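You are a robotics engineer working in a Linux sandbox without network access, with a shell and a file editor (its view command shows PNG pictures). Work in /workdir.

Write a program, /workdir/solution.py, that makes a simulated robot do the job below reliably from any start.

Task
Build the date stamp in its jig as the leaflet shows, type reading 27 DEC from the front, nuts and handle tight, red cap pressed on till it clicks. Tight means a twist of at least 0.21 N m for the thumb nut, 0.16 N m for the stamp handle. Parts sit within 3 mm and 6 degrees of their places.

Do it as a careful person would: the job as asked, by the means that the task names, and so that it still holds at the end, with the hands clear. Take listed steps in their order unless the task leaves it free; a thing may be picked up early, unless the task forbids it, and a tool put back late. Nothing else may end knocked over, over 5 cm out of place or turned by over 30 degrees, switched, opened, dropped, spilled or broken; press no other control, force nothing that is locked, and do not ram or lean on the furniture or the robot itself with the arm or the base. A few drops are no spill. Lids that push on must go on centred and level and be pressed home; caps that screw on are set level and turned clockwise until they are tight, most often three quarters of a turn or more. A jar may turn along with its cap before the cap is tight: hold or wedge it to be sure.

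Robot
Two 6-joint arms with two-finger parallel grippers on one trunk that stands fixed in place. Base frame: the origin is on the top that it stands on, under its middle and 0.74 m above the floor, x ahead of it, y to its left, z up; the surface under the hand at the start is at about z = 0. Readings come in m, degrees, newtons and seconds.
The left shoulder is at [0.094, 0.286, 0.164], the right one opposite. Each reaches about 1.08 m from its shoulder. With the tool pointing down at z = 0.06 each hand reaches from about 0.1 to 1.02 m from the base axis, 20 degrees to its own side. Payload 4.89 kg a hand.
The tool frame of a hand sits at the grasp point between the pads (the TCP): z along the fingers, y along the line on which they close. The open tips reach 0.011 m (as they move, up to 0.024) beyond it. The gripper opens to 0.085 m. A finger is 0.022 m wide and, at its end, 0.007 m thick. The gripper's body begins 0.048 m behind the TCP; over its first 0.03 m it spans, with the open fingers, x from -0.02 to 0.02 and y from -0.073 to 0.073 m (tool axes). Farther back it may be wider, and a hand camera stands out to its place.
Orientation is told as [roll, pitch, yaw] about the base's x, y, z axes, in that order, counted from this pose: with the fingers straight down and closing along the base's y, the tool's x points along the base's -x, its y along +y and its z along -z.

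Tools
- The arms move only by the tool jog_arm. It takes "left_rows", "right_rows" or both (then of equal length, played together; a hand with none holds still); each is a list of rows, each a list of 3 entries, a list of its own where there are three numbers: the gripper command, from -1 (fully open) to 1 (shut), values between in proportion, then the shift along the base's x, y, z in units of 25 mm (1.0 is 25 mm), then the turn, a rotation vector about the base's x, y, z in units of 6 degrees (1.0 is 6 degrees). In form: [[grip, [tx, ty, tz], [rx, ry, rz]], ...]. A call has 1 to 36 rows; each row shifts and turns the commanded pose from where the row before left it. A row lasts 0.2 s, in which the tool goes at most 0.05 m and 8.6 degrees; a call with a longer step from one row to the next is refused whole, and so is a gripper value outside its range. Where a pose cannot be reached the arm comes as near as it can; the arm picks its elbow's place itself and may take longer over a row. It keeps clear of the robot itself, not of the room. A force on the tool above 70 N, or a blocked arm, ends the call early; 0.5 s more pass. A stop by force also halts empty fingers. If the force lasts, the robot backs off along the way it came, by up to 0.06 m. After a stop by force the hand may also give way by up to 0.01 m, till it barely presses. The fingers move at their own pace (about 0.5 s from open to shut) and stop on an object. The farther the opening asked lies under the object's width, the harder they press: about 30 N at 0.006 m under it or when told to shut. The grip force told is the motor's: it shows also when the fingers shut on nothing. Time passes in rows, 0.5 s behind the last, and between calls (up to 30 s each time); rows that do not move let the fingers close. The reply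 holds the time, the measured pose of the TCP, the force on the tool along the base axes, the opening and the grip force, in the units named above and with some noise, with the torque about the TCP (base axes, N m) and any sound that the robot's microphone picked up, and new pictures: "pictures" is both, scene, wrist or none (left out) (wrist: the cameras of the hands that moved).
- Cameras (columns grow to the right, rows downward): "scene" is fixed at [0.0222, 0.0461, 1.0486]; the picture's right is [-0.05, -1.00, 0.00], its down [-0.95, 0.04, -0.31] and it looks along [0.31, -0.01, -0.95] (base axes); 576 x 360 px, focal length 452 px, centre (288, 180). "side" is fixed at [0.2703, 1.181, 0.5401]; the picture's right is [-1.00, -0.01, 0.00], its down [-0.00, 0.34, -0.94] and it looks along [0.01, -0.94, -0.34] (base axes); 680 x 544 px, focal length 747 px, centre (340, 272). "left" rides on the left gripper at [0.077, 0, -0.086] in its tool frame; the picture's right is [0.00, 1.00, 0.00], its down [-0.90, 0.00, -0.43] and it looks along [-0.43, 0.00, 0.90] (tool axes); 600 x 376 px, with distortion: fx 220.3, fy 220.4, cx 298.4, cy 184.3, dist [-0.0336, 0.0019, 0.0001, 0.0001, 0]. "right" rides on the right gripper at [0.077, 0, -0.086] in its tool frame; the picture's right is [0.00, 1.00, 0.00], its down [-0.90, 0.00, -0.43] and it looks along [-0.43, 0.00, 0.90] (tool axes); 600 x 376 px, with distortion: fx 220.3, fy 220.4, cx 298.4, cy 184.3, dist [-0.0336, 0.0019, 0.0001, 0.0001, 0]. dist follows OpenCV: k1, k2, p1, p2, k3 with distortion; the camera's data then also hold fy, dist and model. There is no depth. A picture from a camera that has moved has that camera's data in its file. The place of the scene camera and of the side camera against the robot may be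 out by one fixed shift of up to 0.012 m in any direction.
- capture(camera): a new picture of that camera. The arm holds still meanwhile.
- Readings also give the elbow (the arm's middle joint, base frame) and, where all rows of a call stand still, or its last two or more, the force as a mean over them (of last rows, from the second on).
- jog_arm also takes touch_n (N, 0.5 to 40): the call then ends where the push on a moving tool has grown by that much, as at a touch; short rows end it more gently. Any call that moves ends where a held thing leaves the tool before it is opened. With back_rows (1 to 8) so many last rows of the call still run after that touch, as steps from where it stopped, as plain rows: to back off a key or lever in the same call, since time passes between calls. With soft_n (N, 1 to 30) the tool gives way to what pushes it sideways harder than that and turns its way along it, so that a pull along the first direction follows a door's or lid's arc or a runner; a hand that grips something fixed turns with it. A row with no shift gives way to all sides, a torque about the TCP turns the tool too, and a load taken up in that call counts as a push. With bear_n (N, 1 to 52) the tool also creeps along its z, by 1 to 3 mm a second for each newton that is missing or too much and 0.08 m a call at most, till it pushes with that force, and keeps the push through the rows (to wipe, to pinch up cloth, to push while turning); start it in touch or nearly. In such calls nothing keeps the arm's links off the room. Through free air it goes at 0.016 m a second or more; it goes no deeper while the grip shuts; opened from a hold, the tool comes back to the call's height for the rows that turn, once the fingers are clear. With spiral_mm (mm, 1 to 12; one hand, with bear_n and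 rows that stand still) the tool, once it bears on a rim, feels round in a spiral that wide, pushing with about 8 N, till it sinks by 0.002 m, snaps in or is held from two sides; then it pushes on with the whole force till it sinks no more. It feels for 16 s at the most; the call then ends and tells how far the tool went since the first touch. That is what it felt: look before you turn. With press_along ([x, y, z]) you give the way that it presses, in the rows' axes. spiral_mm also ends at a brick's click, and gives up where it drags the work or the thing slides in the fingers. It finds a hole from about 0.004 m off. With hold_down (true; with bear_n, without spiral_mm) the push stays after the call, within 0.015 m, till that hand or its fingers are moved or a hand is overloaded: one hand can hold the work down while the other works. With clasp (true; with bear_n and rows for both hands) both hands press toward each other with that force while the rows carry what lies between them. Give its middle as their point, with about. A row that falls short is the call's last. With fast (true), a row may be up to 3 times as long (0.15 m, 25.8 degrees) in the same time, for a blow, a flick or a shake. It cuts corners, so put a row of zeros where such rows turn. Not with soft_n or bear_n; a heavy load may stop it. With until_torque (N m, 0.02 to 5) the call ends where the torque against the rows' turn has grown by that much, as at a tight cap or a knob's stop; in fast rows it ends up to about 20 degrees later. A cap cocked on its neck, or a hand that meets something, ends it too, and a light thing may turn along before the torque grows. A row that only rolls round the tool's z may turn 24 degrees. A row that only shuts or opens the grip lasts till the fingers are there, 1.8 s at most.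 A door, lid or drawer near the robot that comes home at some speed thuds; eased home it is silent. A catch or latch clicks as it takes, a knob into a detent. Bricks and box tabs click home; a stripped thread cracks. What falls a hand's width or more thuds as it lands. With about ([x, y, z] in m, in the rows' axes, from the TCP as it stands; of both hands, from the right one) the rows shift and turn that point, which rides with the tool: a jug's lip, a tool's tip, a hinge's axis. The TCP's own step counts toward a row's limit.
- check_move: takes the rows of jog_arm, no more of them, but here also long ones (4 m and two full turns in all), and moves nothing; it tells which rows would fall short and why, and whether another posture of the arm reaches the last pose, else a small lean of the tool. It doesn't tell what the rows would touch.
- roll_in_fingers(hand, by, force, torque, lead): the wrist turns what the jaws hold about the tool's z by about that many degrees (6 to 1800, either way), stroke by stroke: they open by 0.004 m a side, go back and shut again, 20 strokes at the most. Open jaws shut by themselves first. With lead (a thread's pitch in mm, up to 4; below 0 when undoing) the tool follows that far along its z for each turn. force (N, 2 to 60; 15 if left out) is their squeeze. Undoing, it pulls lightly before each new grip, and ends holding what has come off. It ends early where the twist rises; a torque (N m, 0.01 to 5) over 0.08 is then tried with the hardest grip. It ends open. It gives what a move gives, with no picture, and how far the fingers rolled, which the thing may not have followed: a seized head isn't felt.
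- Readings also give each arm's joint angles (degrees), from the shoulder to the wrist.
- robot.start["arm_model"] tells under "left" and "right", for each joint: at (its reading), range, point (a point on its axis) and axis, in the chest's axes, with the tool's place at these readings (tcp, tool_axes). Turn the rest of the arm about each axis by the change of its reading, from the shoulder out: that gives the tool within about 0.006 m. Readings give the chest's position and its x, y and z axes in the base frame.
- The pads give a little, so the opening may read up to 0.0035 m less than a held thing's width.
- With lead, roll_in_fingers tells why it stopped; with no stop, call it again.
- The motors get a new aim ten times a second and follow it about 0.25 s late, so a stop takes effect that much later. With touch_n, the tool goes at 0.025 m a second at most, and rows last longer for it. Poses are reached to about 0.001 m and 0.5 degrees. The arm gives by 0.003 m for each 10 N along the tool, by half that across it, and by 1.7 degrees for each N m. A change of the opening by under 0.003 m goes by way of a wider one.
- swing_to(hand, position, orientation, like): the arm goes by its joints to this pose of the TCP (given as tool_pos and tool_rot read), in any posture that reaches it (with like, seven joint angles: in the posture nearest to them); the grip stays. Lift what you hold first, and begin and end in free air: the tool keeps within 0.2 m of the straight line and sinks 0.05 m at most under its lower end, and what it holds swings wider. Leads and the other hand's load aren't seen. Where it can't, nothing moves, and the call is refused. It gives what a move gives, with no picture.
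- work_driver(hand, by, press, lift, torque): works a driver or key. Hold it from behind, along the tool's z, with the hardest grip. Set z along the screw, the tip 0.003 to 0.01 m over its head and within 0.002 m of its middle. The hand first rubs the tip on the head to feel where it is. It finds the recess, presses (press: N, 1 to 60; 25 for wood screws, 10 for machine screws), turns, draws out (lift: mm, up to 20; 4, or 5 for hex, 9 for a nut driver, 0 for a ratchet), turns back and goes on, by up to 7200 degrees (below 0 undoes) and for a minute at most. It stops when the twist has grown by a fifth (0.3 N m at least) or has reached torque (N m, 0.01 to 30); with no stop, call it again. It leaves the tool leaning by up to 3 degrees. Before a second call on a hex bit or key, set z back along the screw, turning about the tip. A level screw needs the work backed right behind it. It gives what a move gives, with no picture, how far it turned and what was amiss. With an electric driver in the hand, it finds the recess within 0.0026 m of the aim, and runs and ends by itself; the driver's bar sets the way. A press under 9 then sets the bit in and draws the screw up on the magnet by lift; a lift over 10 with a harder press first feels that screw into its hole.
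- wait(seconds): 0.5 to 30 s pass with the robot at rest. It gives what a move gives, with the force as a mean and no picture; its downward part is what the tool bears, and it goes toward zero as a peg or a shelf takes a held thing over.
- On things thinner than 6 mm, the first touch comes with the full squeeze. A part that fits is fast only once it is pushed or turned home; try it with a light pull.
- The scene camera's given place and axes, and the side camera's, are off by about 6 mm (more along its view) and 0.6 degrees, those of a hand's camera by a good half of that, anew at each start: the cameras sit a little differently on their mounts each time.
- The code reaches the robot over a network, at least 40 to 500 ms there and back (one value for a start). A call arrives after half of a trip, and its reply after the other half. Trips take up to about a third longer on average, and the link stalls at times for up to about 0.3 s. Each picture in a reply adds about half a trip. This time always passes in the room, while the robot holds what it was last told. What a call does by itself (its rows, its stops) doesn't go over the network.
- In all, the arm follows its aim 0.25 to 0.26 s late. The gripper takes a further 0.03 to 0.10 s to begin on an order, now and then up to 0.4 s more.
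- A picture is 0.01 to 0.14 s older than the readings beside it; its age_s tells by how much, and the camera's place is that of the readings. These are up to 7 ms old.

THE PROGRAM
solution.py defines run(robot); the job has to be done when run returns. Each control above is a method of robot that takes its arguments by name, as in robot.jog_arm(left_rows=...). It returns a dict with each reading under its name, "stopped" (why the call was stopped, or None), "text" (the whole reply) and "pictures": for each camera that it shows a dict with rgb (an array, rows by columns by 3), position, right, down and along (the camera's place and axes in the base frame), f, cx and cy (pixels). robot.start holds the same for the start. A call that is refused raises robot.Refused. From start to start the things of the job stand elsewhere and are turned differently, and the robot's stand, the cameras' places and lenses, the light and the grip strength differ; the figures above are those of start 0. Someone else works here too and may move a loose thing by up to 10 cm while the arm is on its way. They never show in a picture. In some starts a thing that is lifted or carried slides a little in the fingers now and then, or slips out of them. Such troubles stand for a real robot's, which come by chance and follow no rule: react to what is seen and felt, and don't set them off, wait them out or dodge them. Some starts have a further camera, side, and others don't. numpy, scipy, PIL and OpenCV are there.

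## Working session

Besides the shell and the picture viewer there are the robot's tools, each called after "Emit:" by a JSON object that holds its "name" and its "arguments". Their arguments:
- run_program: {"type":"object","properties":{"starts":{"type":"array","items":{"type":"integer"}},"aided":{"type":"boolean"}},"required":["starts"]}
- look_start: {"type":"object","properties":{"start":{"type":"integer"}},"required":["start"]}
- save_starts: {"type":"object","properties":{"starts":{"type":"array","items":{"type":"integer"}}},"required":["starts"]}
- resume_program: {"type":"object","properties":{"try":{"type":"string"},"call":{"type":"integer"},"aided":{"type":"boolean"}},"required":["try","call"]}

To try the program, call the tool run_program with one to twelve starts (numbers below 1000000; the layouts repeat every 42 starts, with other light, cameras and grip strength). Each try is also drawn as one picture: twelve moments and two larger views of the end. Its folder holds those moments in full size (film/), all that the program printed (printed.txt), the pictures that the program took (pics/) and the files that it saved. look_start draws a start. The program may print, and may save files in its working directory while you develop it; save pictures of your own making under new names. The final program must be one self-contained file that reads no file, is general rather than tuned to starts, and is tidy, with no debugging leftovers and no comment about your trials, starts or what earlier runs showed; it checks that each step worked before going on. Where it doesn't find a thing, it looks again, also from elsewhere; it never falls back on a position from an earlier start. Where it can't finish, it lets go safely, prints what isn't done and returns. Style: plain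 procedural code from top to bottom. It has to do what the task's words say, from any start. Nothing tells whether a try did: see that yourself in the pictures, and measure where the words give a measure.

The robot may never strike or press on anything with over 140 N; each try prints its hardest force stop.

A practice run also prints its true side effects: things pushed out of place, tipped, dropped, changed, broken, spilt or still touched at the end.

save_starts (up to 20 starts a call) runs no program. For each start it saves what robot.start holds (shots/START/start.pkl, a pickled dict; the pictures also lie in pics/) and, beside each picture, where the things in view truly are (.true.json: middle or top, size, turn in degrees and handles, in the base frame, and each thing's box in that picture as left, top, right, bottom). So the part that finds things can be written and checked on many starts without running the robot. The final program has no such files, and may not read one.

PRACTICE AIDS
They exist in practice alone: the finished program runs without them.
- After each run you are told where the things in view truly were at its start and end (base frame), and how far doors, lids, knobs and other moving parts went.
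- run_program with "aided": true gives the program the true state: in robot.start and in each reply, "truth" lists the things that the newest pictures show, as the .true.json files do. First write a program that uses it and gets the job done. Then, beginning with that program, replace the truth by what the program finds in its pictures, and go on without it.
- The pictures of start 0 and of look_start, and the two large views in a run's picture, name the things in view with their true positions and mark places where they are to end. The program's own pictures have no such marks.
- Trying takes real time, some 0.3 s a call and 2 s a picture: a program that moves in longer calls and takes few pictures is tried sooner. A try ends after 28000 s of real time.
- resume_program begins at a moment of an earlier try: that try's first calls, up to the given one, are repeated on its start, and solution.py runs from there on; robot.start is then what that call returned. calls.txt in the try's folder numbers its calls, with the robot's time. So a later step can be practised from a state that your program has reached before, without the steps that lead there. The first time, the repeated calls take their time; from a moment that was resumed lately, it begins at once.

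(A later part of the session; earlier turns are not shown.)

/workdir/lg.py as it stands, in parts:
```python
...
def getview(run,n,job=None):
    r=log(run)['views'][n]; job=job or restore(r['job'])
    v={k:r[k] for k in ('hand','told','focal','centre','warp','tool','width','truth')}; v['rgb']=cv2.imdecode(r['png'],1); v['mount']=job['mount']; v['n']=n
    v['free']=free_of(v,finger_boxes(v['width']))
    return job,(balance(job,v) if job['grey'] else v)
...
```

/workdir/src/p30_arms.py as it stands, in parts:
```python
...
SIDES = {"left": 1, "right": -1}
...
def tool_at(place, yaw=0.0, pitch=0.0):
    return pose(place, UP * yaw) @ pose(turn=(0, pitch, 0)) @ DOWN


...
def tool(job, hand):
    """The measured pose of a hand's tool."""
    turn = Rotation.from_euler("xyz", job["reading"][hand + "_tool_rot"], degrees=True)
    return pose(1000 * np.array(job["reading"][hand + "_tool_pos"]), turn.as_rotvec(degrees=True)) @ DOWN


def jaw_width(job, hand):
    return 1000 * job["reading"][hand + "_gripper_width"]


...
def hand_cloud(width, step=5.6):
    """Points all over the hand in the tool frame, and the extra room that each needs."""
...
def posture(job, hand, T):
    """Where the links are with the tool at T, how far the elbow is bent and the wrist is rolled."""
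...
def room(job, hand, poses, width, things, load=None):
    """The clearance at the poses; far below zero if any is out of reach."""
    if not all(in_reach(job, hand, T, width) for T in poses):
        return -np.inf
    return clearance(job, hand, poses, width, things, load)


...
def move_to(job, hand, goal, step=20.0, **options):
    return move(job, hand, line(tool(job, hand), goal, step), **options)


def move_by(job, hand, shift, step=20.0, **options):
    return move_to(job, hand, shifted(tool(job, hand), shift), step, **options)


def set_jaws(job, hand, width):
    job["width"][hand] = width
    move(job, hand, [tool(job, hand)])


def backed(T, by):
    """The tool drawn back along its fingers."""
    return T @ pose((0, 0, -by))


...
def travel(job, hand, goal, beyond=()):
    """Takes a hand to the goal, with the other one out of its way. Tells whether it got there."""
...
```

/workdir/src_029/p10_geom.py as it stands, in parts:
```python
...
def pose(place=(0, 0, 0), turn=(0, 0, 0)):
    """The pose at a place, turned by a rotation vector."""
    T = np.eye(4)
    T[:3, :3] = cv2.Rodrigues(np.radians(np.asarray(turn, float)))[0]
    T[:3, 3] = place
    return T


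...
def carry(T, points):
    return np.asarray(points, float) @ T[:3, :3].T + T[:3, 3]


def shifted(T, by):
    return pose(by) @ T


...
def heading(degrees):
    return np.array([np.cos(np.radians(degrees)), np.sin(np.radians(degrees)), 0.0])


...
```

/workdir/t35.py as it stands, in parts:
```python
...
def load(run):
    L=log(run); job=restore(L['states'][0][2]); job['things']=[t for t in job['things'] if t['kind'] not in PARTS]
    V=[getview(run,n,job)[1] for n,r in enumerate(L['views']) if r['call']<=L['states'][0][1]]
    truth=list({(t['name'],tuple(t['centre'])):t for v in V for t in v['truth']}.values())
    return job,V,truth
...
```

```bash
cd /workdir; cat layer.py; cat t38.py; cat k5.py; cat lg.py; tail -60 runs/035_start196/log.txt | cut -c1-260
```

```text
# ---- development layer: logging only ----
import pickle as _pk, time as _tm, traceback as _tb, os as _os
np.set_printoptions(suppress=True, precision=1, linewidth=200)
_L = {'calls': 0, 'truth': [], 'views': [], 'job': None, 't0': _tm.time(), 'states': []}
def _kind(n):
    for k in ('block','plate','nut','cap','handle','jig','frame','case','board','leaflet','shirt'):
        if k in n: return k
_F = open('log.txt', 'w')
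def _p(*a): print('[%d %.0fs]' % (_L['calls'], _L['job']['reading']['t'] if _L['job'] else 0), *a, flush=True, file=_F)
def _err(it):
    c = [t for t in _L['truth'] if _kind(t['name']) == it['kind']]
    if not c: return ''
    m = middle_of(it); t = min(c, key=lambda t: np.linalg.norm(np.array(t['centre']) * 1000 - m))
    o = ' ERR %s tilt %s' % (m - np.array(t['centre']) * 1000, t.get('tilt'))
    if it['kind'] in ('block', 'plate', 'frame'): o += ' dyaw %.1f' % ((np.degrees(np.arctan2(it['pose'][1, 0], it['pose'][0, 0])) - t['yaw'] + 90) % 180 - 90)
    return o
def _d(it):
    return '%s%s at %s tilt %.0f s%.2f%s' % (it['kind'], it['sign'] or '', middle_of(it), angle(it['pose'][:3, 2], UP), it.get('support', 0), ' m%.2f' % it['match'] if 'match' in it else '')
class _R:
    def __init__(s, r): s._r = r; s.start = r.start; s.Refused = r.Refused
    def __getattr__(s, n):
        def f(**k):
            _L['calls'] += 1
            try: r = getattr(s._r, n)(**k)
            except s._r.Refused as e:
                _p('REFUSED', n, str(e)[:200]); raise
            if n == 'capture' and r.get('truth'): _L['truth'] = r['truth']['things'] if isinstance(r['truth'], dict) else r['truth']
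            if 'bear_n' in k: _p('   bear', {a: b for a, b in k.items() if 'rows' not in a}, {a: b for a, b in r.items() if a.startswith('left_' if 'left_rows' in k else 'right_') and a.endswith(('tool_pos', 'contact_force'))})
            if n == 'check_move':
                if 'fall short' in r['text']: _p('   short:', r['text'][:160].replace('\n', ' '))
            elif r.get('stopped') or r.get('heard') or 'out of reach' in r['text']:
                h = k.get('hand') or k.get('camera') or ('left' if 'left_rows' in k else 'right')
                _p('   stop', n, {a: b for a, b in k.items() if 'rows' not in a}, str(r.get('stopped'))[:75], 'heard', r.get('heard'), 'F', r[h + '_contact_force'], 'Tz', r[h + '_ft_torque'][2], 'z %.1f' % (1000 * r[h + '_tool_pos'][2]), 'OOR' * ('out of reach' in r['text']), r.get('fingers rolled', ''))
            return r
        return f
def _slim(job):
    return _pk.dumps({k: v for k, v in job.items() if k != 'robot'} | {'things': [dict(t, shape=None if t['kind'] in SHAPES else t['shape']) for t in job['things']], 'held': None,
        'held_i': {h: next((i for i, t in enumerate(job['things']) if t is v), None) for h, v in job['held'].items()}, 'reading': {k: v for k, v in job['reading'].items() if k not in ('pictures', 'truth')}})
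def _wrap(name, after=None, before=None):
    f = globals()[name]
    def g(*a, **k):
        t = _tm.process_time()
        if before: before(*a, **k)
        try: r = f(*a, **k)
        except (Lost, Stuck) as e:
            _p(name, 'raised', e); raise
        if after: after(r, _tm.process_time() - t, *a, **k)
        return r
    globals()[name] = g
def _a_view(r, dt, job, hand):
    _L['views'].append({k: v for k, v in r.items() if k in ('hand', 'told', 'focal', 'centre', 'warp', 'tool', 'width')} | {'png': cv2.imencode('.png', r['rgb'])[1], 'truth': _L['truth'], 'call': _L['calls'], 'job': _slim(job)})
    r['n'] = len(_L['views']) - 1
_wrap('take_view', _a_view)
def _a_job(r, dt, robot): _L['job'] = r
_wrap('new_job', _a_job)
def _a_survey(r, dt, job):
    keep = _L['truth']; _L['truth'] = list({(t['name'], tuple(t['centre'])): t for v in _L['views'][-18:] for t in v['truth']}.values())
    _p('survey cpu %.0f' % dt, {k: round(v) for k, v in job['table'].items()}, 'views', len(_L['views']))
    for it in job['things']:
        if it['kind'] not in ('shirt', 'foot'): _p('      ', _d(it), _err(it))
    _L['truth'] = keep
_wrap('survey', _a_survey)
_wrap('calibrate', lambda r, dt, job, v: _p('calibrate %s n=%d' % (np.round([100 * judge([x], all_of(job, 'frame')[0], [])['support'] for x in v[12:]]), len(v)), [(m[:3, 3], turn_between(np.eye(4), m)) for m in job['mount'].values()]))
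_wrap('search_near', lambda r, dt, job, kind, p: _p('search_near cpu %.0f' % dt, p, [_d(it) for it in all_of(job, kind) if not it['fitted'] and np.linalg.norm(middle_of(it) - p) < 200]))
_wrap('sight', lambda r, dt, job, it, v: _p(' sight v%s' % [x.get('n') for x in v], _d(it), _err(it), 'cpu %.1f' % dt))
_wrap('confirm', lambda r, dt, job, it, v: _p(' confirm', _d(it), _err(it)))
def _a_plan(r, dt, job, it, seat, things, most=3):
    if most == 3: _p(' plan cpu %.1f' % dt, r and '%s direct=%s plain=%s w%.0f open%.0f cost%.1f lean %.0f roll %.0f grip %s' % (r['hand'], r['direct'], r['plain'], r['width'], r['opening'], r['cost'], angle(r['tool'][:3, 2], -UP), posture(job, r['hand'], r['tool'])['roll'], r['pose'][:3, 3]))
_wrap('plan_grip', _a_plan)
def _a_grasp(r, dt, job, it, seat, views): _p(' grasp', r and 'width %.1f in_hand %s' % (jaw_width(job, r['hand']), it['in_hand'][:3, 3]))
_wrap('grasp', _a_grasp)
def _b_load(job, hand, view): _L['ih'] = job['held'][hand]['in_hand']
def _a_load(r, dt, job, hand, view):
    it = job['held'][hand]; m = it['shape']['middle']
    _p('  load v%d' % view['n'], 'shift', carry(it['in_hand'], m) - carry(_L['ih'], m), 'turn', turn_between(_L['ih'], it['in_hand']), _err(it), 'Fz', job['reading'][hand + '_contact_force'][2])
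_wrap('check_load', _a_load, _b_load)
_wrap('aim_at_seat', lambda r, dt, job, hand, seat: _p('  aim', None if r is None else r[:3, 3] - tool(job, hand)[:3, 3], 'base', seat['base']['pose'][:3, 3], _err(seat['base'])))
def _b_settle(job, hand, goal, within): _L['sc'] = _L['calls']
_wrap('settle', lambda r, dt, job, hand, goal, within: _p('  settle n%d' % (_L['calls'] - _L['sc']), tool(job, hand)[:3, 3] - goal[:3, 3], turn_between(goal, tool(job, hand))), _b_settle)
_wrap('started', lambda r, dt, it, seat: offset_from(it, seat)[0] < 10 and _p('  started', r, np.array(offset_from(it, seat))))
_wrap('lower_onto', lambda r, dt, *a: _p(' lower_onto', r))
_wrap('free_roll', lambda r, dt, job, hand, it, T, way: _p('  free_roll', way, r, 'roll %.0f' % posture(job, hand, T)['roll'], job['reading'][hand + '_joint angles'][-1]))
_wrap('tighten', lambda r, dt, *a: _p(' tighten', r))
_wrap('run_down', lambda r, dt, job, plan, seat, depth: _p(' run_down %.1f' % depth, 'z %.1f' % tool(job, plan['hand'])[2, 3]))
_wrap('press_home', lambda r, dt, *a: _p(' press_home', r))
_wrap('set_down', lambda r, dt, job, hand, seat: _p(' set_down', tool(job, hand)[:3, 3], 'cpu %.1f' % dt))
def _b_sits(job, it, seat, views): _L['of'] = offset_from; _L['offs'] = []; globals()['offset_from'] = lambda *a: (_L['offs'].append(_L['of'](*a)), _L['offs'][-1])[1]
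def _a_sits(r, dt, job, it, seat, views): globals()['offset_from'] = _L['of']; _p(' sits_right v%s' % [x.get('n') for x in views], r, np.array(_L['offs'][-1]), _err(it))
_wrap('sits_right', _a_sits, _b_sits)
_wrap('route_to', lambda r, dt, job, hand, goal, *a: (r is None or dt > 3) and _p('   route', hand, goal[:3, 3], r and len(r), 'cpu %.1f' % dt))
def _b_step(job, seats, seat):
    _p('==== step', seat['name'], 'real %.0f cpu %.0f' % (_tm.time() - _L['t0'], _tm.process_time()))
    ix = lambda v: next(i for i, t in enumerate(job['things']) if t is v)
    _L['states'].append((seat['name'], _L['calls'], _slim(job), [{k: ix(v) if k in ('base', 'part') else v for k, v in s.items()} for s in seats])); _save()
_wrap('take_step', None, _b_step)
_wrap('install', None, lambda job, seat: _p('== install', seat['name']))
def _save(): _pk.dump({'views': _L['views'], 'states': _L['states']}, open('log.pkl', 'wb'))
def _restore(job, blob):
    st = _pk.loads(blob); st['things'] = [dict(t, shape=SHAPES.get(t['kind'], t['shape'])) for t in st['things']]
    st['held'] = {h: None if i is None else st['things'][i] for h, i in st.pop('held_i').items()}
    job.update({k: v for k, v in st.items() if k not in ('reading', 'parked')})
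    if not all_of(job,'foot'): job['things']+=[dict(thing('foot', pose(s * (1, 1, 0))), fitted=True) for s in job['shoulder'].values()]
    return job
_run = run
if RESUME and RESUME[0] == 'inject':
    exec(open('/workdir/' + RESUME[1]).read()); RESUME = None
def run(robot):
    try:
        if RESUME:
            name, calls, blob, seats = [s for s in _pk.load(open('/workdir/runs/%s/log.pkl' % RESUME[0], 'rb'))['states'] if s[1] == int(RESUME[1])][0]
            robot.start.setdefault('arm_model', _pk.load(open('/workdir/shots/0/start.pkl', 'rb'))['arm_model'])
            robot.start.setdefault('chest position', [0.0001, 0.0, 0.1641])
            job = _restore(new_job(_R(robot)), blob); _L['calls'] = calls
            seats = [{k: job['things'][v] if k in ('base', 'part') else v for k, v in s.items()} for s in seats]
            first = [s['name'] for s in seats].index(name)
            if len(RESUME) > 2: globals().update(job=job, seats=seats, first=first); exec(open("/workdir/" + RESUME[2]).read(), globals())
            else:
                try:
                    for seat in seats[first:]: take_step(job, seats, seat)
                except Stuck as e: print('Stopped', e)
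                let_go(job)
        else: _run(_R(robot))
    except Exception: print(_tb.format_exc())
    import resource; _p('END real %.0f cpu %.0f rss %d' % (_tm.time() - _L['t0'], _tm.process_time(), resource.getrusage(0).ru_maxrss // 1000)); _save()
exec(open('/workdir/lg.py').read())
run='029_start162'
job,v=getview(run,71); V=[getview(run,k,job)[1] for k in (70,71)]
it=all_of(job,'plate')[0]; sight(job,it,V); print(middle_of(it),it['support'])
seat=dict(zip(("name", "kind", "sign", "on", "place"), STEPS[5])); seat['base']=all_of(job,'frame')[0]
print(job['table'])
for lee in (0,8):
  job['leeway']=lee; job['barred']=[]
  for k in range(4):
    t0=time.time(); r=plan_grip(job,it,seat,others(job,it))
    if not r: print(None); break
    T=r['tool']; print(lee,r['hand'],r['lifts'],r['width'],r['opening'],'%.1f'%r['cost'],'lean %.0f'%angle(T[:3,2],-UP),r['pose'][:3,3],T[:3,3],'%.1f'%(time.time()-t0))
    job['barred'].append((r['hand'],T))
    h=r['hand']; keep=dict(job['reading']); job['reading'].update({h+'_tool_pos':T[:3,3]/1000,h+'_tool_rot':Rotation.from_matrix((T@DOWN)[:3,:3]).as_euler('xyz',degrees=True)})
    it.update(in_hand=inverse(r['pose']),width=r['width']); t0=time.time(); P=way_to_drag(job,h,it,seat)
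    print('   drag',P and (P[-1][:3,3],turn_between(T,P[-1])),'%.1f'%(time.time()-t0)); job['reading']=keep
exec(open('/workdir/k4.py').read().split("if __name__")[0])
exec(open('/workdir/why.py').read())
r=log('029_start166')['views'][29]; job=restore(r['job']); job['parked']=fake_job(0)['parked']
st=log('029_start166')['states'][1]
seat=dict(st[3][1]); seat['base']=all_of(job,'frame')[0]
it=[t for t in job['things'] if t['sign']=='7'][0]
for k in range(4):
    p=plan_grip(job,it,seat,others(job,it))
    if not p: break
    for T in (backed(p['tool'],p['hover']),p['tool'],shifted(p['tool'],35*UP)):
        f=feats('left',T); a=posture(job,'left',T)
        print(T[:3,3],T[:3,2],'pan %.0f bend %.0f roll %.0f'%(a['pan'],a['bend'],a['roll']),{k:round(v) for k,v in f.items() if v<135})
    print(a['chain'])
    job['barred'].append(('left',p['tool']))
print(job['reading']['left_joint angles'],job['reading']['left_elbow'],posture(job,'left',tool(job,'left'))['chain'],job['shoulder'])
exec(open('/workdir/data.py').read())
np.set_printoptions(suppress=True,precision=1,linewidth=200)
_cache={}
def log(run):
    if run not in _cache: _cache.clear(); _cache[run]=pickle.load(open(glob.glob(f'/workdir/runs/{run}/log.pkl')[0],'rb'))
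    return _cache[run]
def restore(blob):
    st=pickle.loads(blob); st['things']=[dict(t,shape=SHAPES.get(t['kind'],t['shape'])) for t in st['things']]
    st['held']={h:None if i is None else st['things'][i] for h,i in st.pop('held_i').items()}; st.setdefault('leeway',0)
    if not all_of(st,'foot'): st['things']+=[dict(thing('foot', pose(s * (1, 1, 0))), fitted=True) for s in st['shoulder'].values()]
    return st
def getview(run,n,job=None):
    r=log(run)['views'][n]; job=job or restore(r['job'])
    v={k:r[k] for k in ('hand','told','focal','centre','warp','tool','width','truth')}; v['rgb']=cv2.imdecode(r['png'],1); v['mount']=job['mount']; v['n']=n
    v['free']=free_of(v,finger_boxes(v['width']))
    return job,(balance(job,v) if job['grey'] else v)
def held_views(run):
    return [n for n,r in enumerate(log(run)['views']) if any(i is not None for i in pickle.loads(r['job'])['held_i'].values())]
[673 965s] ==== step red cap real 884 cpu 53
[673 965s] == install red cap
[673 965s]  plan cpu 1.4 None
[679 973s]  sight v[119, 120] cap at [ 170.4 -459.9   12.8] tilt 21 s0.82  ERR [0.4 0.1 0.8] tilt 20 cpu 0.3
[679 973s]  plan cpu 0.7 None
[679 973s]  plan cpu 0.7 None
[679 973s] grasp raised no hand gets at the cap
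[683 977s]    short: right hand would fall short: row 2, 3 (row 2: the arm would meet the robot's body; short by 0.011 m and 0.0 degrees; another posture of the arm reaches the last
[684 977s]    short: right hand would fall short: row 2, 3 (row 2: the arm would meet the robot's body; short by 0.011 m and 0.0 degrees; another posture of the arm reaches the last
[685 977s]    short: right hand would fall short: row 2, 3 (row 2: the arm would meet the robot's body; short by 0.011 m and 0.0 degrees; another posture of the arm reaches the last
[686 977s]    short: right hand would fall short: row 2, 3 (row 2: the arm would meet the robot's body; short by 0.011 m and 0.0 degrees; another posture of the arm reaches the last
[686 977s]    route right [ 240.  -460.   225.1] None cpu 0.1
[687 977s]    short: right hand would fall short: row 2, 3 (row 2: the arm would meet the robot's body; short by 0.009 m and 0.0 degrees; another posture of the arm reaches the last
[688 977s]    short: right hand would fall short: row 2, 3 (row 2: the arm would meet the robot's body; short by 0.009 m and 0.0 degrees; another posture of the arm reaches the last
[689 977s]    short: right hand would fall short: row 2, 3 (row 2: the arm would meet the robot's body; short by 0.009 m and 0.0 degrees; another posture of the arm reaches the last
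[690 977s]    short: right hand would fall short: row 2, 3 (row 2: the arm would meet the robot's body; short by 0.009 m and 0.0 degrees; another posture of the arm reaches the last
[690 977s]    route right [ 240.4 -459.6  225. ] None cpu 0.1
[696 981s] search_near cpu 0 [ 170.4 -459.9   12.8] ['cap at [ 170.1 -460.3    9.9] tilt 7 s0.79']
[696 981s]  plan cpu 1.1 right direct=False plain=False w31 open49 cost17.0 lean 46 roll 24 grip [ 8.6 -3.1 29.8]
[702 990s]  sight v[124, 125] cap at [ 170.2 -460.2   12.1] tilt 14 s0.86  ERR [ 0.2 -0.2  0.1] tilt 20 cpu 0.1
[702 990s]  plan cpu 0.5 right direct=False plain=False w31 open47 cost11.0 lean 41 roll 41 grip [ 7.2  0.  27.3]
[704 992s]    short: right hand would fall short: row 8 (row 8: the arm would meet the robot's body; short by 0.032 m and 0.0 degrees; no clear posture reaches the last pose from he
[705 992s]    short: right hand would fall short: row 12 (row 12: the arm would meet the robot's body; short by 0.033 m and 0.0 degrees; no clear posture reaches the last pose from 
[706 992s]    short: right hand would fall short: row 14 (row 14: the arm would meet the robot's body; short by 0.032 m and 0.0 degrees; no clear posture reaches the last pose from 
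[707 992s]    short: right hand would fall short: row 16, 17 (row 16: the arm would meet the robot's body; short by 0.006 m and 0.0 degrees; no clear posture reaches the last pose f
[707 992s]    route right [ 217.4 -483.1   79.5] None cpu 0.1
[707 992s]  plan cpu 0.8 right direct=False plain=False w31 open47 cost11.6 lean 41 roll -139 grip [ 7.2 -0.  27.3]
[709 994s]    short: right hand would fall short: row 24 (row 24: the arm would meet the robot's body; short by 0.036 m and 0.0 degrees; no clear posture reaches the last pose from 
[710 994s]    short: right hand would fall short: row 28 (row 28: the arm would meet the robot's body; short by 0.034 m and 0.0 degrees; no clear posture reaches the last pose from 
[711 994s]    short: right hand would fall short: row 30 (row 30: the arm would meet the robot's body; short by 0.034 m and 0.0 degrees; no clear posture reaches the last pose from 
[712 994s]    short: right hand would fall short: row 33 (row 33: the arm would meet the robot's body; short by 0.033 m and 0.0 degrees; no clear posture reaches the last pose from 
[712 994s]    route right [ 217.4 -483.1   79.5] None cpu 0.3
[712 994s]  plan cpu 1.2 right direct=False plain=False w31 open49 cost14.4 lean 45 roll 30 grip [ 6.8 -2.5 27.3]
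[716 999s]  confirm cap at [ 170.4 -460.4   12.8] tilt 21 s0.87  ERR [ 0.4 -0.4  0.8] tilt 20
[717 999s]    stop jog_arm {} stopped in row 1 (right hand): the arm was blocked (forearm on something ou heard None F [0.1, -0.2, 0.3] Tz 0.02 z 60.6  
[718 1003s]   settle n0 [-0.1 -0.4  0.3] [-0.2  0.1  0.2]
[719 1005s]  grasp width 31.9 in_hand [-10.   -0.   27.1]
[724 1014s]    stop jog_arm {'touch_n': 4} stopped in row 12 (right hand): the force on the tool changed by as much as heard None F [-0.3, 0.5, 0.8] Tz -0.01 z 29.6  
[727 1021s]  set_down [ 336.7 -479.5  104.8] cpu 0.7
[727 1021s]  plan cpu 0.2 right direct=True plain=True w31 open49 cost-0.2 lean 0 roll 122 grip [ 0.   0.  25.8]
[733 1025s]  sight v[127, 128] cap at [ 315.3 -534.3    7.5] tilt 0 s0.90  ERR [ 0.3 -0.3 -0.5] tilt 0 cpu 0.1
[733 1025s]  plan cpu 0.2 right direct=True plain=True w31 open49 cost-0.3 lean 0 roll 75 grip [ 0.   0.  25.8]
[737 1028s]  confirm cap at [ 315.2 -534.3    7.5] tilt 0 s0.91  ERR [ 0.2 -0.3 -0.5] tilt 0
[740 1033s]   settle n1 [-0.2  0.6 -0.2] [ 0.  -0.1  0.2]
[741 1034s]  grasp width 31.5 in_hand [ 0.   0.  25.7]
[745 1041s]   load v130 shift [0. 0. 0.] turn [0. 0. 0.]  ERR [-0.5 -0.2 -0.1] tilt 0 Fz 0.0
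[745 1041s]   aim [ -0.3  -0.6 -39.4] base [209.2 -54.8  62. ]  ERR [ 0.2  0.2 -0.7] tilt 0
[748 1045s]   settle n2 [-0.1 -0.5  0.1] [ 0.1 -0.1 -0.1]
[749 1045s]   load v131 shift [0. 0. 0.] turn [0. 0. 0.]  ERR [ 0.1 -0.2 -0.4] tilt 0 Fz 0.1
[749 1045s]   aim [  0.2   0.8 -11.1] base [209.3 -54.5  62. ]  ERR [ 0.3  0.5 -0.7] tilt 0
[750 1046s]   settle n0 [-0.2  0.5  0.4] [ 0.1 -0.1 -0.1]
[751 1046s]    stop jog_arm {'touch_n': 4} stopped in row 5 (right hand): the force on the tool changed by as much as  heard None F [0.0, -0.4, 0.5] Tz -0.02 z 160.1  
[751 1048s]   started False [0.6 5.4 0.1]
[752 1048s]    bear {'bear_n': 8, 'spiral_mm': 3} {'right_tool_pos': [0.2096, -0.0551, 0.1539], 'right_contact_force': [-0.9, 0.2, 0.3]}
[752 1048s]    stop jog_arm {'bear_n': 8, 'spiral_mm': 3} stopped in row 3 (right hand): it sank and bears again, or is held from two heard snap F [-0.9, 0.2, 0.3] Tz -0.01 z 153.9  
[752 1051s]   started True [ 0.8 -0.8  0.1]
[752 1051s]  lower_onto True
[752 1051s]  press_home True
[761 1057s]  sits_right v[132, 133] True [ 0.1 -1.1  0. ]  ERR [-0.8  0.6  0.5] tilt 0
[765 1062s] END real 957 cpu 63 rss 428
```

```bash
cd /workdir; cat src/p10_geom.py src/p20_things.py; cat src/p70_look.py
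```

```text
from functools import lru_cache
from itertools import islice, product

import cv2
import numpy as np
from scipy import ndimage
from scipy.linalg import block_diag
from scipy.spatial import cKDTree
from scipy.spatial.transform import Rotation

# ---------------------------------------------------------------------------
# Poses. Lengths are in mm, angles in degrees, poses are 4 x 4 matrices.
# ---------------------------------------------------------------------------

UP = np.array([0.0, 0.0, 1.0])


def unit(v):
    v = np.asarray(v, float)
    return v / (np.linalg.norm(v, axis=-1, keepdims=True) + 1e-12)


def pose(place=(0, 0, 0), turn=(0, 0, 0)):
    """The pose at a place, turned by a rotation vector."""
    T = np.eye(4)
    T[:3, :3] = cv2.Rodrigues(np.radians(np.asarray(turn, float)))[0]
    T[:3, 3] = place
    return T


def pose_from_axes(place, y, z):
    """The pose with the given z axis and its y axis as near to y as can be."""
    z = unit(z)
    x = unit(np.cross(y, z))
    T = np.eye(4)
    T[:3] = np.column_stack([x, np.cross(z, x), z, place])
    return T


def inverse(T):
    return np.linalg.inv(T)


def carry(T, points):
    return np.asarray(points, float) @ T[:3, :3].T + T[:3, 3]


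def shifted(T, by):
    return pose(by) @ T


def turn_between(A, B):
    """The rotation vector, in base axes, that takes A to B."""
    return Rotation.from_matrix(B[:3, :3] @ A[:3, :3].T).as_rotvec(degrees=True)


def angle(a, b):
    return np.degrees(np.arccos(np.clip(unit(a) @ unit(b), -1, 1)))


def heading(degrees):
    return np.array([np.cos(np.radians(degrees)), np.sin(np.radians(degrees)), 0.0])


# ---------------------------------------------------------------------------
# Shapes: convex pieces, and the edges by which a camera sees them.
# ---------------------------------------------------------------------------

def ring(radius, z, sides=36, x=0.0, y=0.0):
    a = (np.arange(sides) + 0.5) * 2 * np.pi / sides
    return np.column_stack([x + radius * np.cos(a), y + radius * np.sin(a), np.full(sides, z)])


def oblong(wide, deep, z, x=0.0, y=0.0):
    return np.array([[x + i * wide / 2, y + j * deep / 2, z] for i, j in ((1, 1), (-1, 1), (-1, -1), (1, -1))])


def piece(lower, upper):
    """The convex piece between two rings of corners, with its edges: ends, the two faces, and whether smooth."""
    lower_next, upper_next = np.roll(lower, -1, 0), np.roll(upper, -1, 0)
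    sides = unit(np.cross(lower_next - lower, upper - lower))
    normals = np.vstack([sides, UP, -UP])
    edges = [edge for i, side in enumerate(sides) for edge in (
        (lower[i], upper[i], side, sides[i - 1], False), (lower[i], lower_next[i], side, -UP, False),
        (upper[i], upper_next[i], side, UP, False))]
    return {"corners": np.vstack([lower, upper]), "normals": normals, "edges": edges,
            "offsets": np.sum(normals * np.vstack([lower, upper[0], lower[0]]), 1)}


def box(wide, deep, z0, z1, x=0.0, y=0.0):
    return piece(oblong(wide, deep, z0, x, y), oblong(wide, deep, z1, x, y))


def lathe(profile, creases=(), sides=36, x=0.0, y=0.0):
    """The pieces of a round body with the given radii and heights. Its edges show only on its outline,
    but for the rims named as creases."""
    rings = [ring(radius, z, sides, x, y) for radius, z in profile]
    faces = [unit(np.cross(np.roll(a, -1, 0) - a, b - a)) for a, b in zip(rings, rings[1:])]
    faces = [np.tile(-UP, (sides, 1))] + faces + [np.tile(UP, (sides, 1))]
    edges = [(r[i - 1], r[i], faces[k][i - 1], faces[k + 1][i - 1], k not in creases)
             for k, r in enumerate(rings) for i in range(sides)]
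    pieces = []
    for a, b, face in zip(rings, rings[1:], faces[1:]):
        if b[0, 2] > a[0, 2]:
            edges += [(a[i], b[i], face[i], face[i - 1], True) for i in range(sides)]
            pieces.append(dict(piece(a, b), edges=[]))
    pieces[0]["edges"] = edges
    return pieces


def opening(corners, normal=UP):
    """The edges of a hole in a flat face."""
    return [(a, b, normal, normal, False) for a, b in zip(corners, np.roll(corners, -1, 0))]


def shape(pieces, holes=(), spacing=1.5):
    """Pieces, with points spread along all their edges."""
    rows = []
    for a, b, n1, n2, smooth in [e for p in pieces for e in p["edges"]] + [e for h in holes for e in h]:
        count = max(1, int(np.linalg.norm(b - a) / spacing))
        share = np.linalg.norm(b - a) / count / spacing
        rows += [[*(a + (b - a) * (k + 0.5) / count), *unit(b - a), *n1, *n2, smooth, share] for k in range(count)]
    rows = np.array(rows)
    corners = np.vstack([p["corners"] for p in pieces])
    middle = (corners.min(0) + corners.max(0)) / 2
    return {"pieces": pieces, "corners": corners, "middle": middle,
            "radius": np.linalg.norm(corners - middle, axis=1).max(),
            "points": rows[:, :3], "along": rows[:, 3:6], "face1": rows[:, 6:9], "face2": rows[:, 9:12],
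            "smooth": rows[:, 12] > 0, "share": rows[:, 13]}


def hidden(pieces, points, eye, skin_depth=0.15):
    """Which points have one of the pieces between them and the eye."""
    result = np.zeros(len(points), bool)
    for p in pieces:
        outside = points @ p["normals"].T - p["offsets"] + skin_depth
        closing = (points - eye) @ p["normals"].T
        reach = outside / np.where(np.abs(closing) < 1e-9, 1e-9, closing)
        enter = np.where(closing > -1e-9, reach, 0.0).max(1)
        leave = np.where(closing <= -1e-9, reach, 1.0).min(1)
        result |= enter < leave
    return result


def distance_to(form, T, points):
    """How far the points lie outside a shape at the pose T (below zero: inside)."""
    local = carry(inverse(T), points)
    if "cloud" in form:
        return form["cloud"].query(local)[0] - 5
    return np.min([(local @ p["normals"].T - p["offsets"]).max(1) for p in form["pieces"]], 0)


# ---------------------------------------------------------------------------
# The things of the job. Each has its origin under its middle, with z up; for
# the stamp's parts x is the way that the type reads and y points to the back.
# ---------------------------------------------------------------------------

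TYPE = {"2": -53.0, "7": -29.0, "D": 5.0, "E": 29.0, "C": 53.0}    # the pockets along the frame
POSTS = (-82.0, 82.0)
FRAME_TOP = 34.0

SHAPES = {
    "block": shape([box(14, 18, 0, 20.5), box(20, 24, 20, 40)], spacing=1.2),
    "plate": shape([box(190, 28, 0, 8)] + lathe([(4, 7), (4, 21)], sides=12),
                   [opening(ring(3.5, 8, 12, x=x)) for x in POSTS], spacing=2.5),
    "nut": shape(lathe([(7.3, 0), (7.3, 5.7), (13.8, 5.7), (13.8, 15)], creases=(0, 2, 3)),
                 [opening(ring(3.1, 15, 12)), opening(ring(3.1, 0, 12), -UP)]),
    "handle": shape(lathe([(10.6, 0), (10.6, 14.5), (9.3, 24), (10, 34), (16.8, 46.5), (16.8, 64.5), (16, 66),
                           (4.7, 66), (4.7, 72.6)], creases=(0, 1, 8), sides=28)),
    "cap": shape(lathe([(15.7, 0), (15.7, 11.7), (13.9, 14), (9, 15)], creases=(0,)),
                 [opening(ring(5.5, 0, 16), -UP)]),
    "jig": shape([box(240, 84, 0, 28)], spacing=4),
    "frame": shape([box(190, 44, 25, FRAME_TOP)] + [p for x in POSTS for p in lathe([(3, 33), (3, 76)], sides=12, x=x)],
                   spacing=2.5),
    "case": shape([box(160, 110, 0, 26)], spacing=4),
    "board": shape([box(230, 120, 0, 8), box(8, 48, 7, 21, -55, 30), box(8, 48, 7, 21, 55, 30)]
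                   + lathe([(3, 7), (3, 21)], sides=8, x=30, y=-30), spacing=4),
    "foot": shape(lathe([(76, 0), (76, 10), (62, 45), (62, 230)], sides=16), spacing=10),
    "leaflet": shape([piece(oblong(420, 193, 0), oblong(420, 4, 265))], spacing=12),
}
PARTS = {"handle": 1, "cap": 1, "nut": 2, "plate": 1, "block": 8}    # how many there are of each
ROUND = ("nut", "handle", "cap")
STUD_OF = {"handle": "plate", "cap": "handle"}                        # whose stud goes into a part
CORES = {"block": (0, 0, 28), "plate": (0, 0, 10.5), "nut": (0, 0, 9.5), "handle": (0, 0, 53), "cap": (0, 0, 7.5)}    # their bulk


def thing(kind, T, form=None):
    return {"kind": kind, "pose": T, "shape": form or SHAPES[kind], "sign": None, "fitted": False}


def middle_of(item):
    return carry(item["pose"], item["shape"]["middle"])


def all_of(job, kind):
    return [item for item in job["things"] if item["kind"] == kind]


def others(job, *these):
    return [item for item in job["things"] if not any(item is one for one in these)]


def gaps(things, points, floor=0.0, limit=90.0):
    """How far each point is from the floor and from the nearest thing, up to a limit."""
    gap = np.minimum(points[:, 2] - floor, limit)
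    for item in things:
        near = np.linalg.norm(points - middle_of(item), axis=1) < item["shape"]["radius"] + limit
        if near.any():
            gap[near] = np.minimum(gap[near], distance_to(item["shape"], item["pose"], points[near]))
    return gap


# ---------------------------------------------------------------------------
# Looking about.
# ---------------------------------------------------------------------------

CAMERA_ON_HAND = (77.0, 0.0, -86.0)
# Places and pitches of the left tool from which its camera sees the table; the right one's are their mirror images.
LOOKOUTS = [((390, 400, 330), 0), ((340, 400, 262), 25), ((340, 210, 262), 25), ((330, 20, 262), 25),
            ((370, 130, 295), 0), ((435, 260, 315), 25)]


def look_round(job):
    """Views of the whole table from both hands; after the first round, from somewhat elsewhere."""
    views, stray = [], bool(job["grey"])
    for hand, side in SIDES.items():
        for (x, y, z), pitch in LOOKOUTS:
            aside, up, yaw = stray * job["chance"].uniform((-70, 0, -25), (70, 25, 25))
            if travel(job, hand, tool_at((x, side * y + aside, z + up), yaw, pitch)):
                views.append(take_view(job, hand))
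    if not job["grey"]:
        find_grey(job, views)
    return [balance(job, view) for view in views]


def stations(place, T, offset):
    """Tool poses with a place at an offset in the tool's frame, or farther; the first are turned like T."""
    yaw = np.degrees(np.arctan2(-T[0, 1], T[1, 1]))
    upright = [tool_at((0, 0, 0), yaw + more) for more in (0, 40, -40, 90, -90, 135, -135, 180)]
    leaning = [[pose(turn=lean * heading(way)) @ turn for turn in upright for way in range(0, 360, 45)] for lean in (25, 42)]
    for turns in [[T] + upright] + leaning:
        for farther, turn in product((0, 40, 90), turns):
            yield shifted(turn, place - carry(turn, np.add(offset, (0, 0, farther))))


def adds_a_side(job, hand, station, place, views):
    """Whether the camera would see a place from above, past its own arm, and from another side than the views do."""
    ray, chain = carry(station, CAMERA_ON_HAND) - place, posture(job, hand, station)["chain"]
    return (angle(ray, UP) < 58 and all(angle(ray, camera(view)[:3, 3] - place) > 15 for view in views)
            and all(distance_to_link(np.linspace(place, place + ray, 8), *chain[k:k + 2]) > 72 for k in range(1, 4)))


def look_at(job, hand, place, T, size=20.0, asides=(65, -65), views=()):
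    """Adds views from several sides of something of a size at a place, with the tool turned like T if it can be."""
    views = list(views)
    for aside in asides:
        roomy = (station for station in stations(place, T, (20 + 0.25 * size, aside, 85 + 0.7 * size))
                 if adds_a_side(job, hand, station, place, views)
                 and room(job, hand, [station], jaw_width(job, hand), job["things"]) > FREE_AIR)
        if any(travel(job, hand, station) for station in islice(roomy, 4)):
            views.append(take_view(job, hand))
            T = tool(job, hand)
    return views


def look_closely(job, hand, item, T):
    """Views of a part from two sides, by the given hand or, where that cannot get there, by the other."""
    place, size = middle_of(item), item["shape"]["radius"]
    views = look_at(job, hand, place, T, size)
    if len(views) < 2:
        views = look_at(job, other_hand(hand), place, tool(job, other_hand(hand)), size, views=views)
    return views


def nearer_hand(place):
    return "left" if place[1] > 0 else "right"


def learn_mounts(job, views):
    """Looks at the frame from close by, and calibrates from one guess after another till it fits all those views."""
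    frame, close = all_of(job, "frame")[0], []
    for hand in reversed(SIDES):
        for yaw, aside in ((-90, 30), (0, 0), (90, -30)):
            place = carry(frame["pose"], (-45 * np.sign(yaw), 0, FRAME_TOP))
            close += look_at(job, hand, place, tool_at(place, yaw), 50, [aside])
    for stray in (0, 4, 4, 4, 0):
        job["mount"].update({hand: pose(stray * job["chance"].normal(size=3)) for hand in SIDES})
        calibrate(job, views + close)
        if all(judge([view], frame, others(job, frame))["support"] > 0.6 for view in close):
            break
    return close


def survey(job):
    """Finds the jig and everything round it. The first time, it also learns how the cameras sit."""
    known = bool(all_of(job, "jig"))
    for _ in range(3):
        views = look_round(job)
        find_surroundings(job, views)
        if all_of(job, "jig"):
            break
    else:
        raise Stuck("the jig is not in sight")
    if not known:
        views += learn_mounts(job, views)
        find_table(job, views)
    for kind in PARTS:
        job["things"] += find_parts(job, views, kind, PARTS[kind] - len(all_of(job, kind)), job["things"])


def search_near(job, kind, place):
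    """Looks from high up for parts of a kind that have got elsewhere near a place."""
    place, hand = place * (1, 1, 0), nearer_hand(place)
    views = look_at(job, hand, place, tool_at(place), 200, (90, 0, -90))
    job["things"] += find_parts(job, views, kind, PARTS[kind] - len(all_of(job, kind)), job["things"], place, 130)


def sight(job, item, views):
    """Fits a part anew, in whatever way it lies, to views from close by."""
    kind, things = item["kind"], others(job, item)
    yaw = np.degrees(np.arctan2(item["pose"][1, 0], item["pose"][0, 0]))
    ways = [plate_turns(yaw)] if kind == "plate" else WAYS_TO_LIE[kind]
    if len(views) > 1:
        fits = [fitted(views, item, things), locate(views, kind, things, [carry(item["pose"], CORES[kind])], ways, (7, 7, 7))]
        best = max(fits, key=lambda fit: fit["evidence"] * (1.03 if fit is fits[0] else 1))
        if best["support"] < GOOD_SUPPORT[kind] and kind != "plate":
            near = find_parts(job, views, kind, 1, things, middle_of(item), 30)
            best = max([best] + near, key=lambda fit: fit["evidence"])
        if best["support"] > FAIR_SUPPORT[kind] and not overlaps(best, things):
            return item.update(best)
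    raise Lost(f"the {kind} is not where it was")


def confirm(job, item, views):
    """Fits a part to the views once more, and makes sure that the newest shows it unmoved."""
    things = others(job, item)
    fit = fitted(views, item, things)
    newest = refine(views[-1:], fit, things, STANDING, (5, 3, 2, 1.5))
    if newest["support"] < LEAST_SUPPORT - 0.04 or np.linalg.norm(middle_of(newest) - middle_of(fit)) > 2.5:
        raise Lost(f"the {item['kind']} has moved")
    if item["kind"] in ROUND:
        fit["pose"] = pose_from_axes(fit["pose"][:3, 3], item["pose"][:3, 1], fit["pose"][:3, 2])
    item.update(fit)


def check_load(job, hand, view):
    """Finds from a hand's own view how far its load has slid toward the finger tips; the cap may also ride up."""
    item, T = job["held"][hand], tool(job, hand)
    views, axes = [dict(view, free=free_of(view, finger_boxes(view["width"])[:1]))], block_diag(T[:3, :3], T[:3, :3])
    sliding = axes @ np.diag([1e6, 2, 0.02, 1e6, 1e6, 1e6]) @ axes.T
    fits = [refine(views, dict(item, pose=shifted(item["pose"], slide * T[:3, 2])), others(job, item), sliding, (3, 2, 1.5))
            for slide in range(-6, 13, 3)]
    slide = (middle_of(max(fits, key=lambda fit: fit["evidence"])) - middle_of(item)) @ T[:3, 2]
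    slide = slide if item["kind"] == "cap" else max(slide, -item["slid"])
    if abs(slide) > 2:
        item.update(in_hand=shifted(item["in_hand"], slide * UP), slid=item["slid"] + slide)
        follow_load(job, hand)
```

```bash
cd /workdir; ls runs/035_start196; sed -n 712,720p runs/035_start196/calls.txt | cut -c1-400; cat > k9.py <<'EOF'
exec(open('/workdir/lg.py').read())
job,v=getview('035_start196',126)
print(job['table'], job['reading']['right_joint angles'], job['reading']['right_elbow'])
T=tool(job,'right'); print(T)
print(posture(job,'right',T))
for b in (10,20,40,65):
    print(b, posture(job,'right',backed(T,-b))['chain'][2:].round())
s=pickle.load(open('/workdir/shots/0/start.pkl','rb'))
print(s['arm_model']['right'])
EOF
python3 k9.py
```

```text
calls.txt
film
film.png
log.pkl
log.txt
pics
printed.txt
solution.py
712 994.7 s check_move
713 997.2 s jog_arm
714 997.3 s check_move
715 998.7 s jog_arm
716 998.8 s capture
717 1001.0 s jog_arm
718 1003.2 s jog_arm
719 1004.8 s jog_arm
720 1006.8 s jog_arm
{'left': 558.0, 'right': -684.0, 'back': np.float64(592.3335869854207)} [-57.8, -6.2, 0.0, 142.7, 93.2, 102.2, -28.4] [0.0425, -0.3783, 0.5871]
[[  -0.7    0.5   -0.5  201.4]
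 [   0.2    0.9    0.5 -489.5]
 [   0.7    0.2   -0.7   61.4]
 [   0.     0.     0.     1. ]]
{'pan': np.float64(-57.78452793132273), 'offset': np.float64(325.27891540537627), 'bend': np.float64(142.74666697194772), 'roll': np.float64(28.42113418497069), 'chain': array([[  60. , -420. ,    0. ],
       [  60. , -420. ,  164. ],
       [ 176.8, -346.4,  164. ],
       [ 152.2, -307.4,  586.5],
       [  35.4, -381. ,  586.5],
       [ 179.2, -609.2,  302.1],
       [ 292.6, -537.8,  302.1],
       [ 331.4, -599.3,  233.5]])}
10 [[ 177. -347.  164.]
 [ 153. -308.  586.]
 [  36. -381.  586.]
 [ 174. -603.  295.]
 [ 288. -533.  295.]
 [ 326. -595.  226.]]
20 [[ 178. -348.  164.]
 [ 154. -309.  587.]
 [  36. -381.  587.]
 [ 168. -598.  288.]
 [ 283. -528.  288.]
 [ 321. -590.  219.]]
40 [[ 179. -350.  164.]
 [ 157. -313.  587.]
 [  38. -383.  587.]
 [ 157. -586.  273.]
 [ 273. -518.  273.]
 [ 310. -581.  205.]]
65 [[ 181. -353.  164.]
 [ 163. -322.  588.]
 [  43. -389.  588.]
 [ 144. -571.  255.]
 [ 261. -506.  255.]
 [ 296. -570.  187.]]
{'at': [23.28, 14.75, 0.0, 78.54, 93.28, 90.0, 23.28], 'range': [[-170.0, 170.0], [-95.0, 112.0], [0.0, 0.0], [2.0, 164.0], [-66.0, 273.0], [-170.0, 170.0], [-175.0, 175.0]], 'point': [[0.06, -0.42, 0.0], [0.0055, -0.2932, 0.0], [0.0055, -0.2932, 0.0], [0.1566, -0.3708, 0.411], [0.5161, -0.2161, 0.3886], [0.4659, -0.0994, 0.3886], [0.5578, -0.0599, 0.2885]], 'axis': [[0.0, 0.0, 1.0], [-0.3953, 0.9186, 0.0], [0.0, 0.0, 0.0], [-0.3953, 0.9186, 0.0], [0.3953, -0.9186, 0.0], [-0.9186, -0.3953, 0.0], [-0.0001, 0.0, -1.0]], 'slides': [False, False, False, False, False, False, False], 'tcp': [0.5578, -0.0599, 0.1465], 'tool_axes': [[-1.0, 0.0, 0.0001], [0.0, 1.0, 0.0], [-0.0001, 0.0, -1.0]]}
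```

```bash
cd /workdir; cat build.py; cat exp7.py; grep -n "==== step" runs/035_start196/log.txt | head -3; grep -n "def find_table" -A32 src/p60_find.py; ls runs/035_start196/film
```

```text
import sys,glob
src=''.join(open(f).read() for f in sorted(glob.glob('/workdir/src/p*.py')))
if len(sys.argv)>1 and sys.argv[1]=='final': open('/workdir/solution.py','w').write(src)
else: open('/workdir/solution.py','w').write(src+'\n\nRESUME=%r\n'%(sys.argv[2:] if len(sys.argv)>2 else None)+open('/workdir/layer.py').read())
compile(open('/workdir/solution.py').read(),'s','exec'); print(len(src.splitlines()),'lines')
job['width'] = {h: jaw_width(job, h) for h in SIDES}
seat = seats[first]; seat['base'] = all_of(job, 'frame')[0]
it = all_of(job, 'plate')[0]; old = it['pose']; d = heading(-13); end = old[:3, 3] + 95 * d
set_jaws(job, 'right', 0); job['leeway'] = 8
C = []
for lean in (0, 8, 16, 24):
  for way in range(0, 360, 30):
    for yaw in (-13, 167, 77, -103):
        T = pose(turn=lean * heading(way)) @ tool_at((0, 0, 0), yaw); T[:3, 3] = end + 22 * d + 4.5 * UP - T[:3, 2] * tip_reach(0) + UP * lean * 0.1
        if room(job, 'right', [T, shifted(T, -68 * d), shifted(T, 40 * UP)], 0, others(job, it)) > 1: C.append(T)
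print(len(C)); T = C[0]
print(travel(job, 'right', shifted(T, 50 * UP))); move_to(job, 'right', T, 5)
print(move_by(job, 'right', -68 * d, 4, touch_n=8)); move_by(job, 'right', 5 * d + 70 * UP); set_jaws(job, 'right', 46); park(job, 'right'); job['leeway'] = 0
try: install(job, seat)
except Stuck as e: print(e)
let_go(job)
21:[60 54s] ==== step type block 2 real 89 cpu 17
40:[93 107s] ==== step type block 7 real 120 cpu 18
67:[145 167s] ==== step type block D real 163 cpu 20
33:def find_table(job, views):
34-    """The table's side edges; the right one runs along a wall."""
35-    grid = np.stack(np.meshgrid(np.arange(90, 400, 4.0), np.arange(-900, 900, 3.0), [0], indexing="ij"), -1)[:, :, 0]
36-    share = np.percentile(votes(views, grid, ["table"])[0], 85, axis=0) > 0.5
37-    runs = ndimage.label(ndimage.binary_closing(share, np.ones(20)))[0]
38-    span = grid[0, runs == np.bincount(runs[runs > 0]).argmax(), 1]
39-    foot = grid[:, np.abs(grid[0, :, 1] - span.min() + 8) < 22]
40-    job["table"].update(right=float(foot[0, edge_map(views, foot)[..., 2].mean(0).argmax(), 1]), left=float(span.max()))
41-
42-
43-def find_fixture(job, views, kind, wide, deep, height):
44-    grid = table_grid(job, height, 3)
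45-    image = votes(views, grid, [COLOUR_OF[kind]] + ["cream"] * (kind == "case")).sum(0).astype(np.float32)
46-    image *= gaps(job["things"], grid.reshape(-1, 3) * (1, 1, 0) + 5 * UP).reshape(image.shape) > 4
47-    if kind == "leaflet":
48-        image = cv2.morphologyEx(image, cv2.MORPH_CLOSE, np.ones((5, 5)))
49-        image *= 1 - np.roll(image, int(deep / 3), 0)
50-    match, cell, yaw = best_oblong(image, 3, wide, deep, np.arange(-135, -44, 2.0))
51-    T = pose(grid[cell] * (1, 1, 0), UP * yaw)
52-    if kind == "leaflet":
53-        T = T @ pose((0, (193 - deep) / 2, 0))
54-    return [refine(views, thing(kind, T), [], STANDING, (3, 2, 1.5))] if match > 0.16 else []
55-
56-
57-def find_shirt(job, views):
58-    """The cloth, as the cloud of the points that all views show green; also without its soft outer layer."""
59-    grid = np.stack([table_grid(job, z, 8) for z in range(4, 165, 10)])
60-    blobs = ndimage.label(votes(views, grid, ["green"], 1.5)[0] > 0.72)[0]
61-    if not blobs.any():
62-        return []
63-    cloth = blobs == np.bincount(blobs[blobs > 0]).argmax()
64-    cloud, core = grid[cloth], grid[ndimage.binary_erosion(cloth, np.ones((1, 3, 3)))]
65-    middle = cloud.mean(0)
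00_0s.png
01_37s.png
02_84s.png
03_130s.png
04_181s.png
05_254s.png
06_350s.png
07_489s.png
08_678s.png
09_792s.png
10_930s.png
11_1062s.png
```

View /workdir/runs/035_start196/film.png

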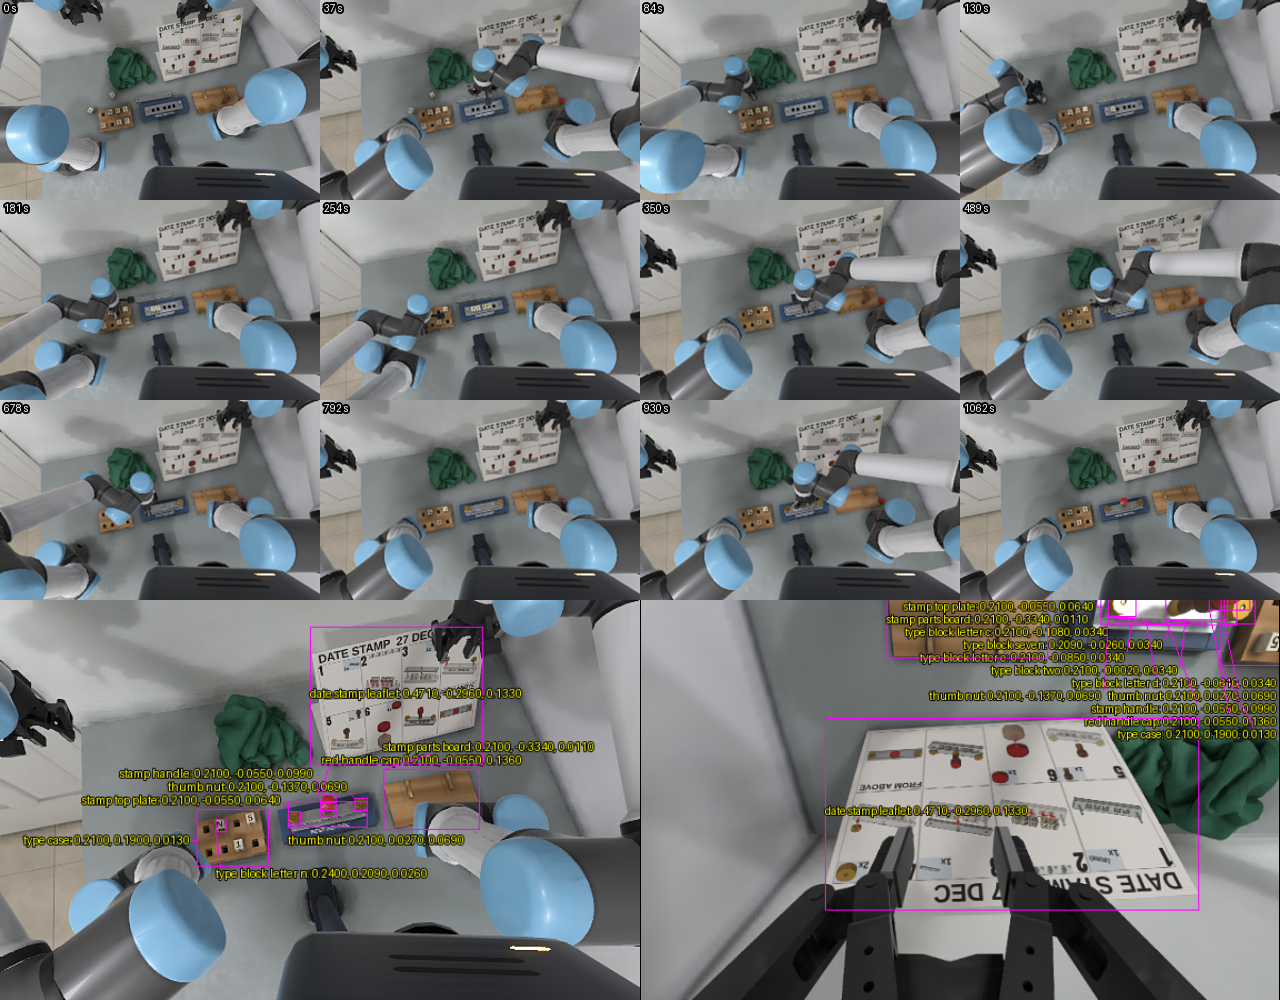

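```bash
cd /workdir; cat > exp8.py <<'EOF'
job['width'] = {h: jaw_width(job, h) for h in SIDES}
set_jaws(job, 'right', 46)
rng = np.random.default_rng(5); R = []; wall = job['table']['right']
def spare(T):
    ch = posture(job, 'right', T)['chain']; pts = carry(T, hand_cloud(46, 22)[0])
    return np.concatenate([[pts[:, 1].min() - wall - 20], ch[3:, 1] - wall - 80])
want = [0, 3, 5, 4, 3, 5, 0, 3, 5, 4, 3, 5, 0, 3, 5, 4, 3, 5, 0, 3, 5, 3, 5, 0]
for w in want:
    for n in range(4000):
        T = pose(turn=rng.uniform(0, 55) * heading(rng.uniform(0, 360))) @ tool_at((0, 0, 0), rng.uniform(0, 360))
        T[:3, 3] = (rng.uniform(100, 330), -500, rng.uniform(60, 110))
        for _ in range(4): T = shifted(T, (0, 12 - spare(T).min(), 0))
        s = spare(T)
        if abs(s.min() - 12) < 3 and s.argmin() == w and np.sort(s)[1] > 30 and room(job, 'right', [T], 46, job['things']) > 15:
            job['table']['right'] = -2000; ok = room(job, 'right', [shifted(T, (0, -d, 0)) for d in (20, 40, 60)], 46, job['things']) > 8; job['table']['right'] = wall
            if ok and travel(job, 'right', T): break
    else:
        print('none', w); continue
    for k in range(12):
        if not move_by(job, 'right', (0, -6, 0), 2, touch_n=3): break
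    P = tool(job, 'right'); a = posture(job, 'right', P)
    print(w, spare(P) + (20, 80, 80, 80, 80, 80), 'pan %.0f' % a['pan'], 'z', P[:3, 2].round(2).tolist(), str(job['reading']['stopped'])[30:110], job['reading']['right_contact_force'])
    R.append((P, str(job['reading']['stopped']), job['reading']['right_joint angles']))
    _pk.dump(R, open('wall.pkl', 'wb'))
    move_to(job, 'right', T, 10)
EOF
python3 build.py dev 035_start196 60 exp8.py
```

```text
1906 lines
```

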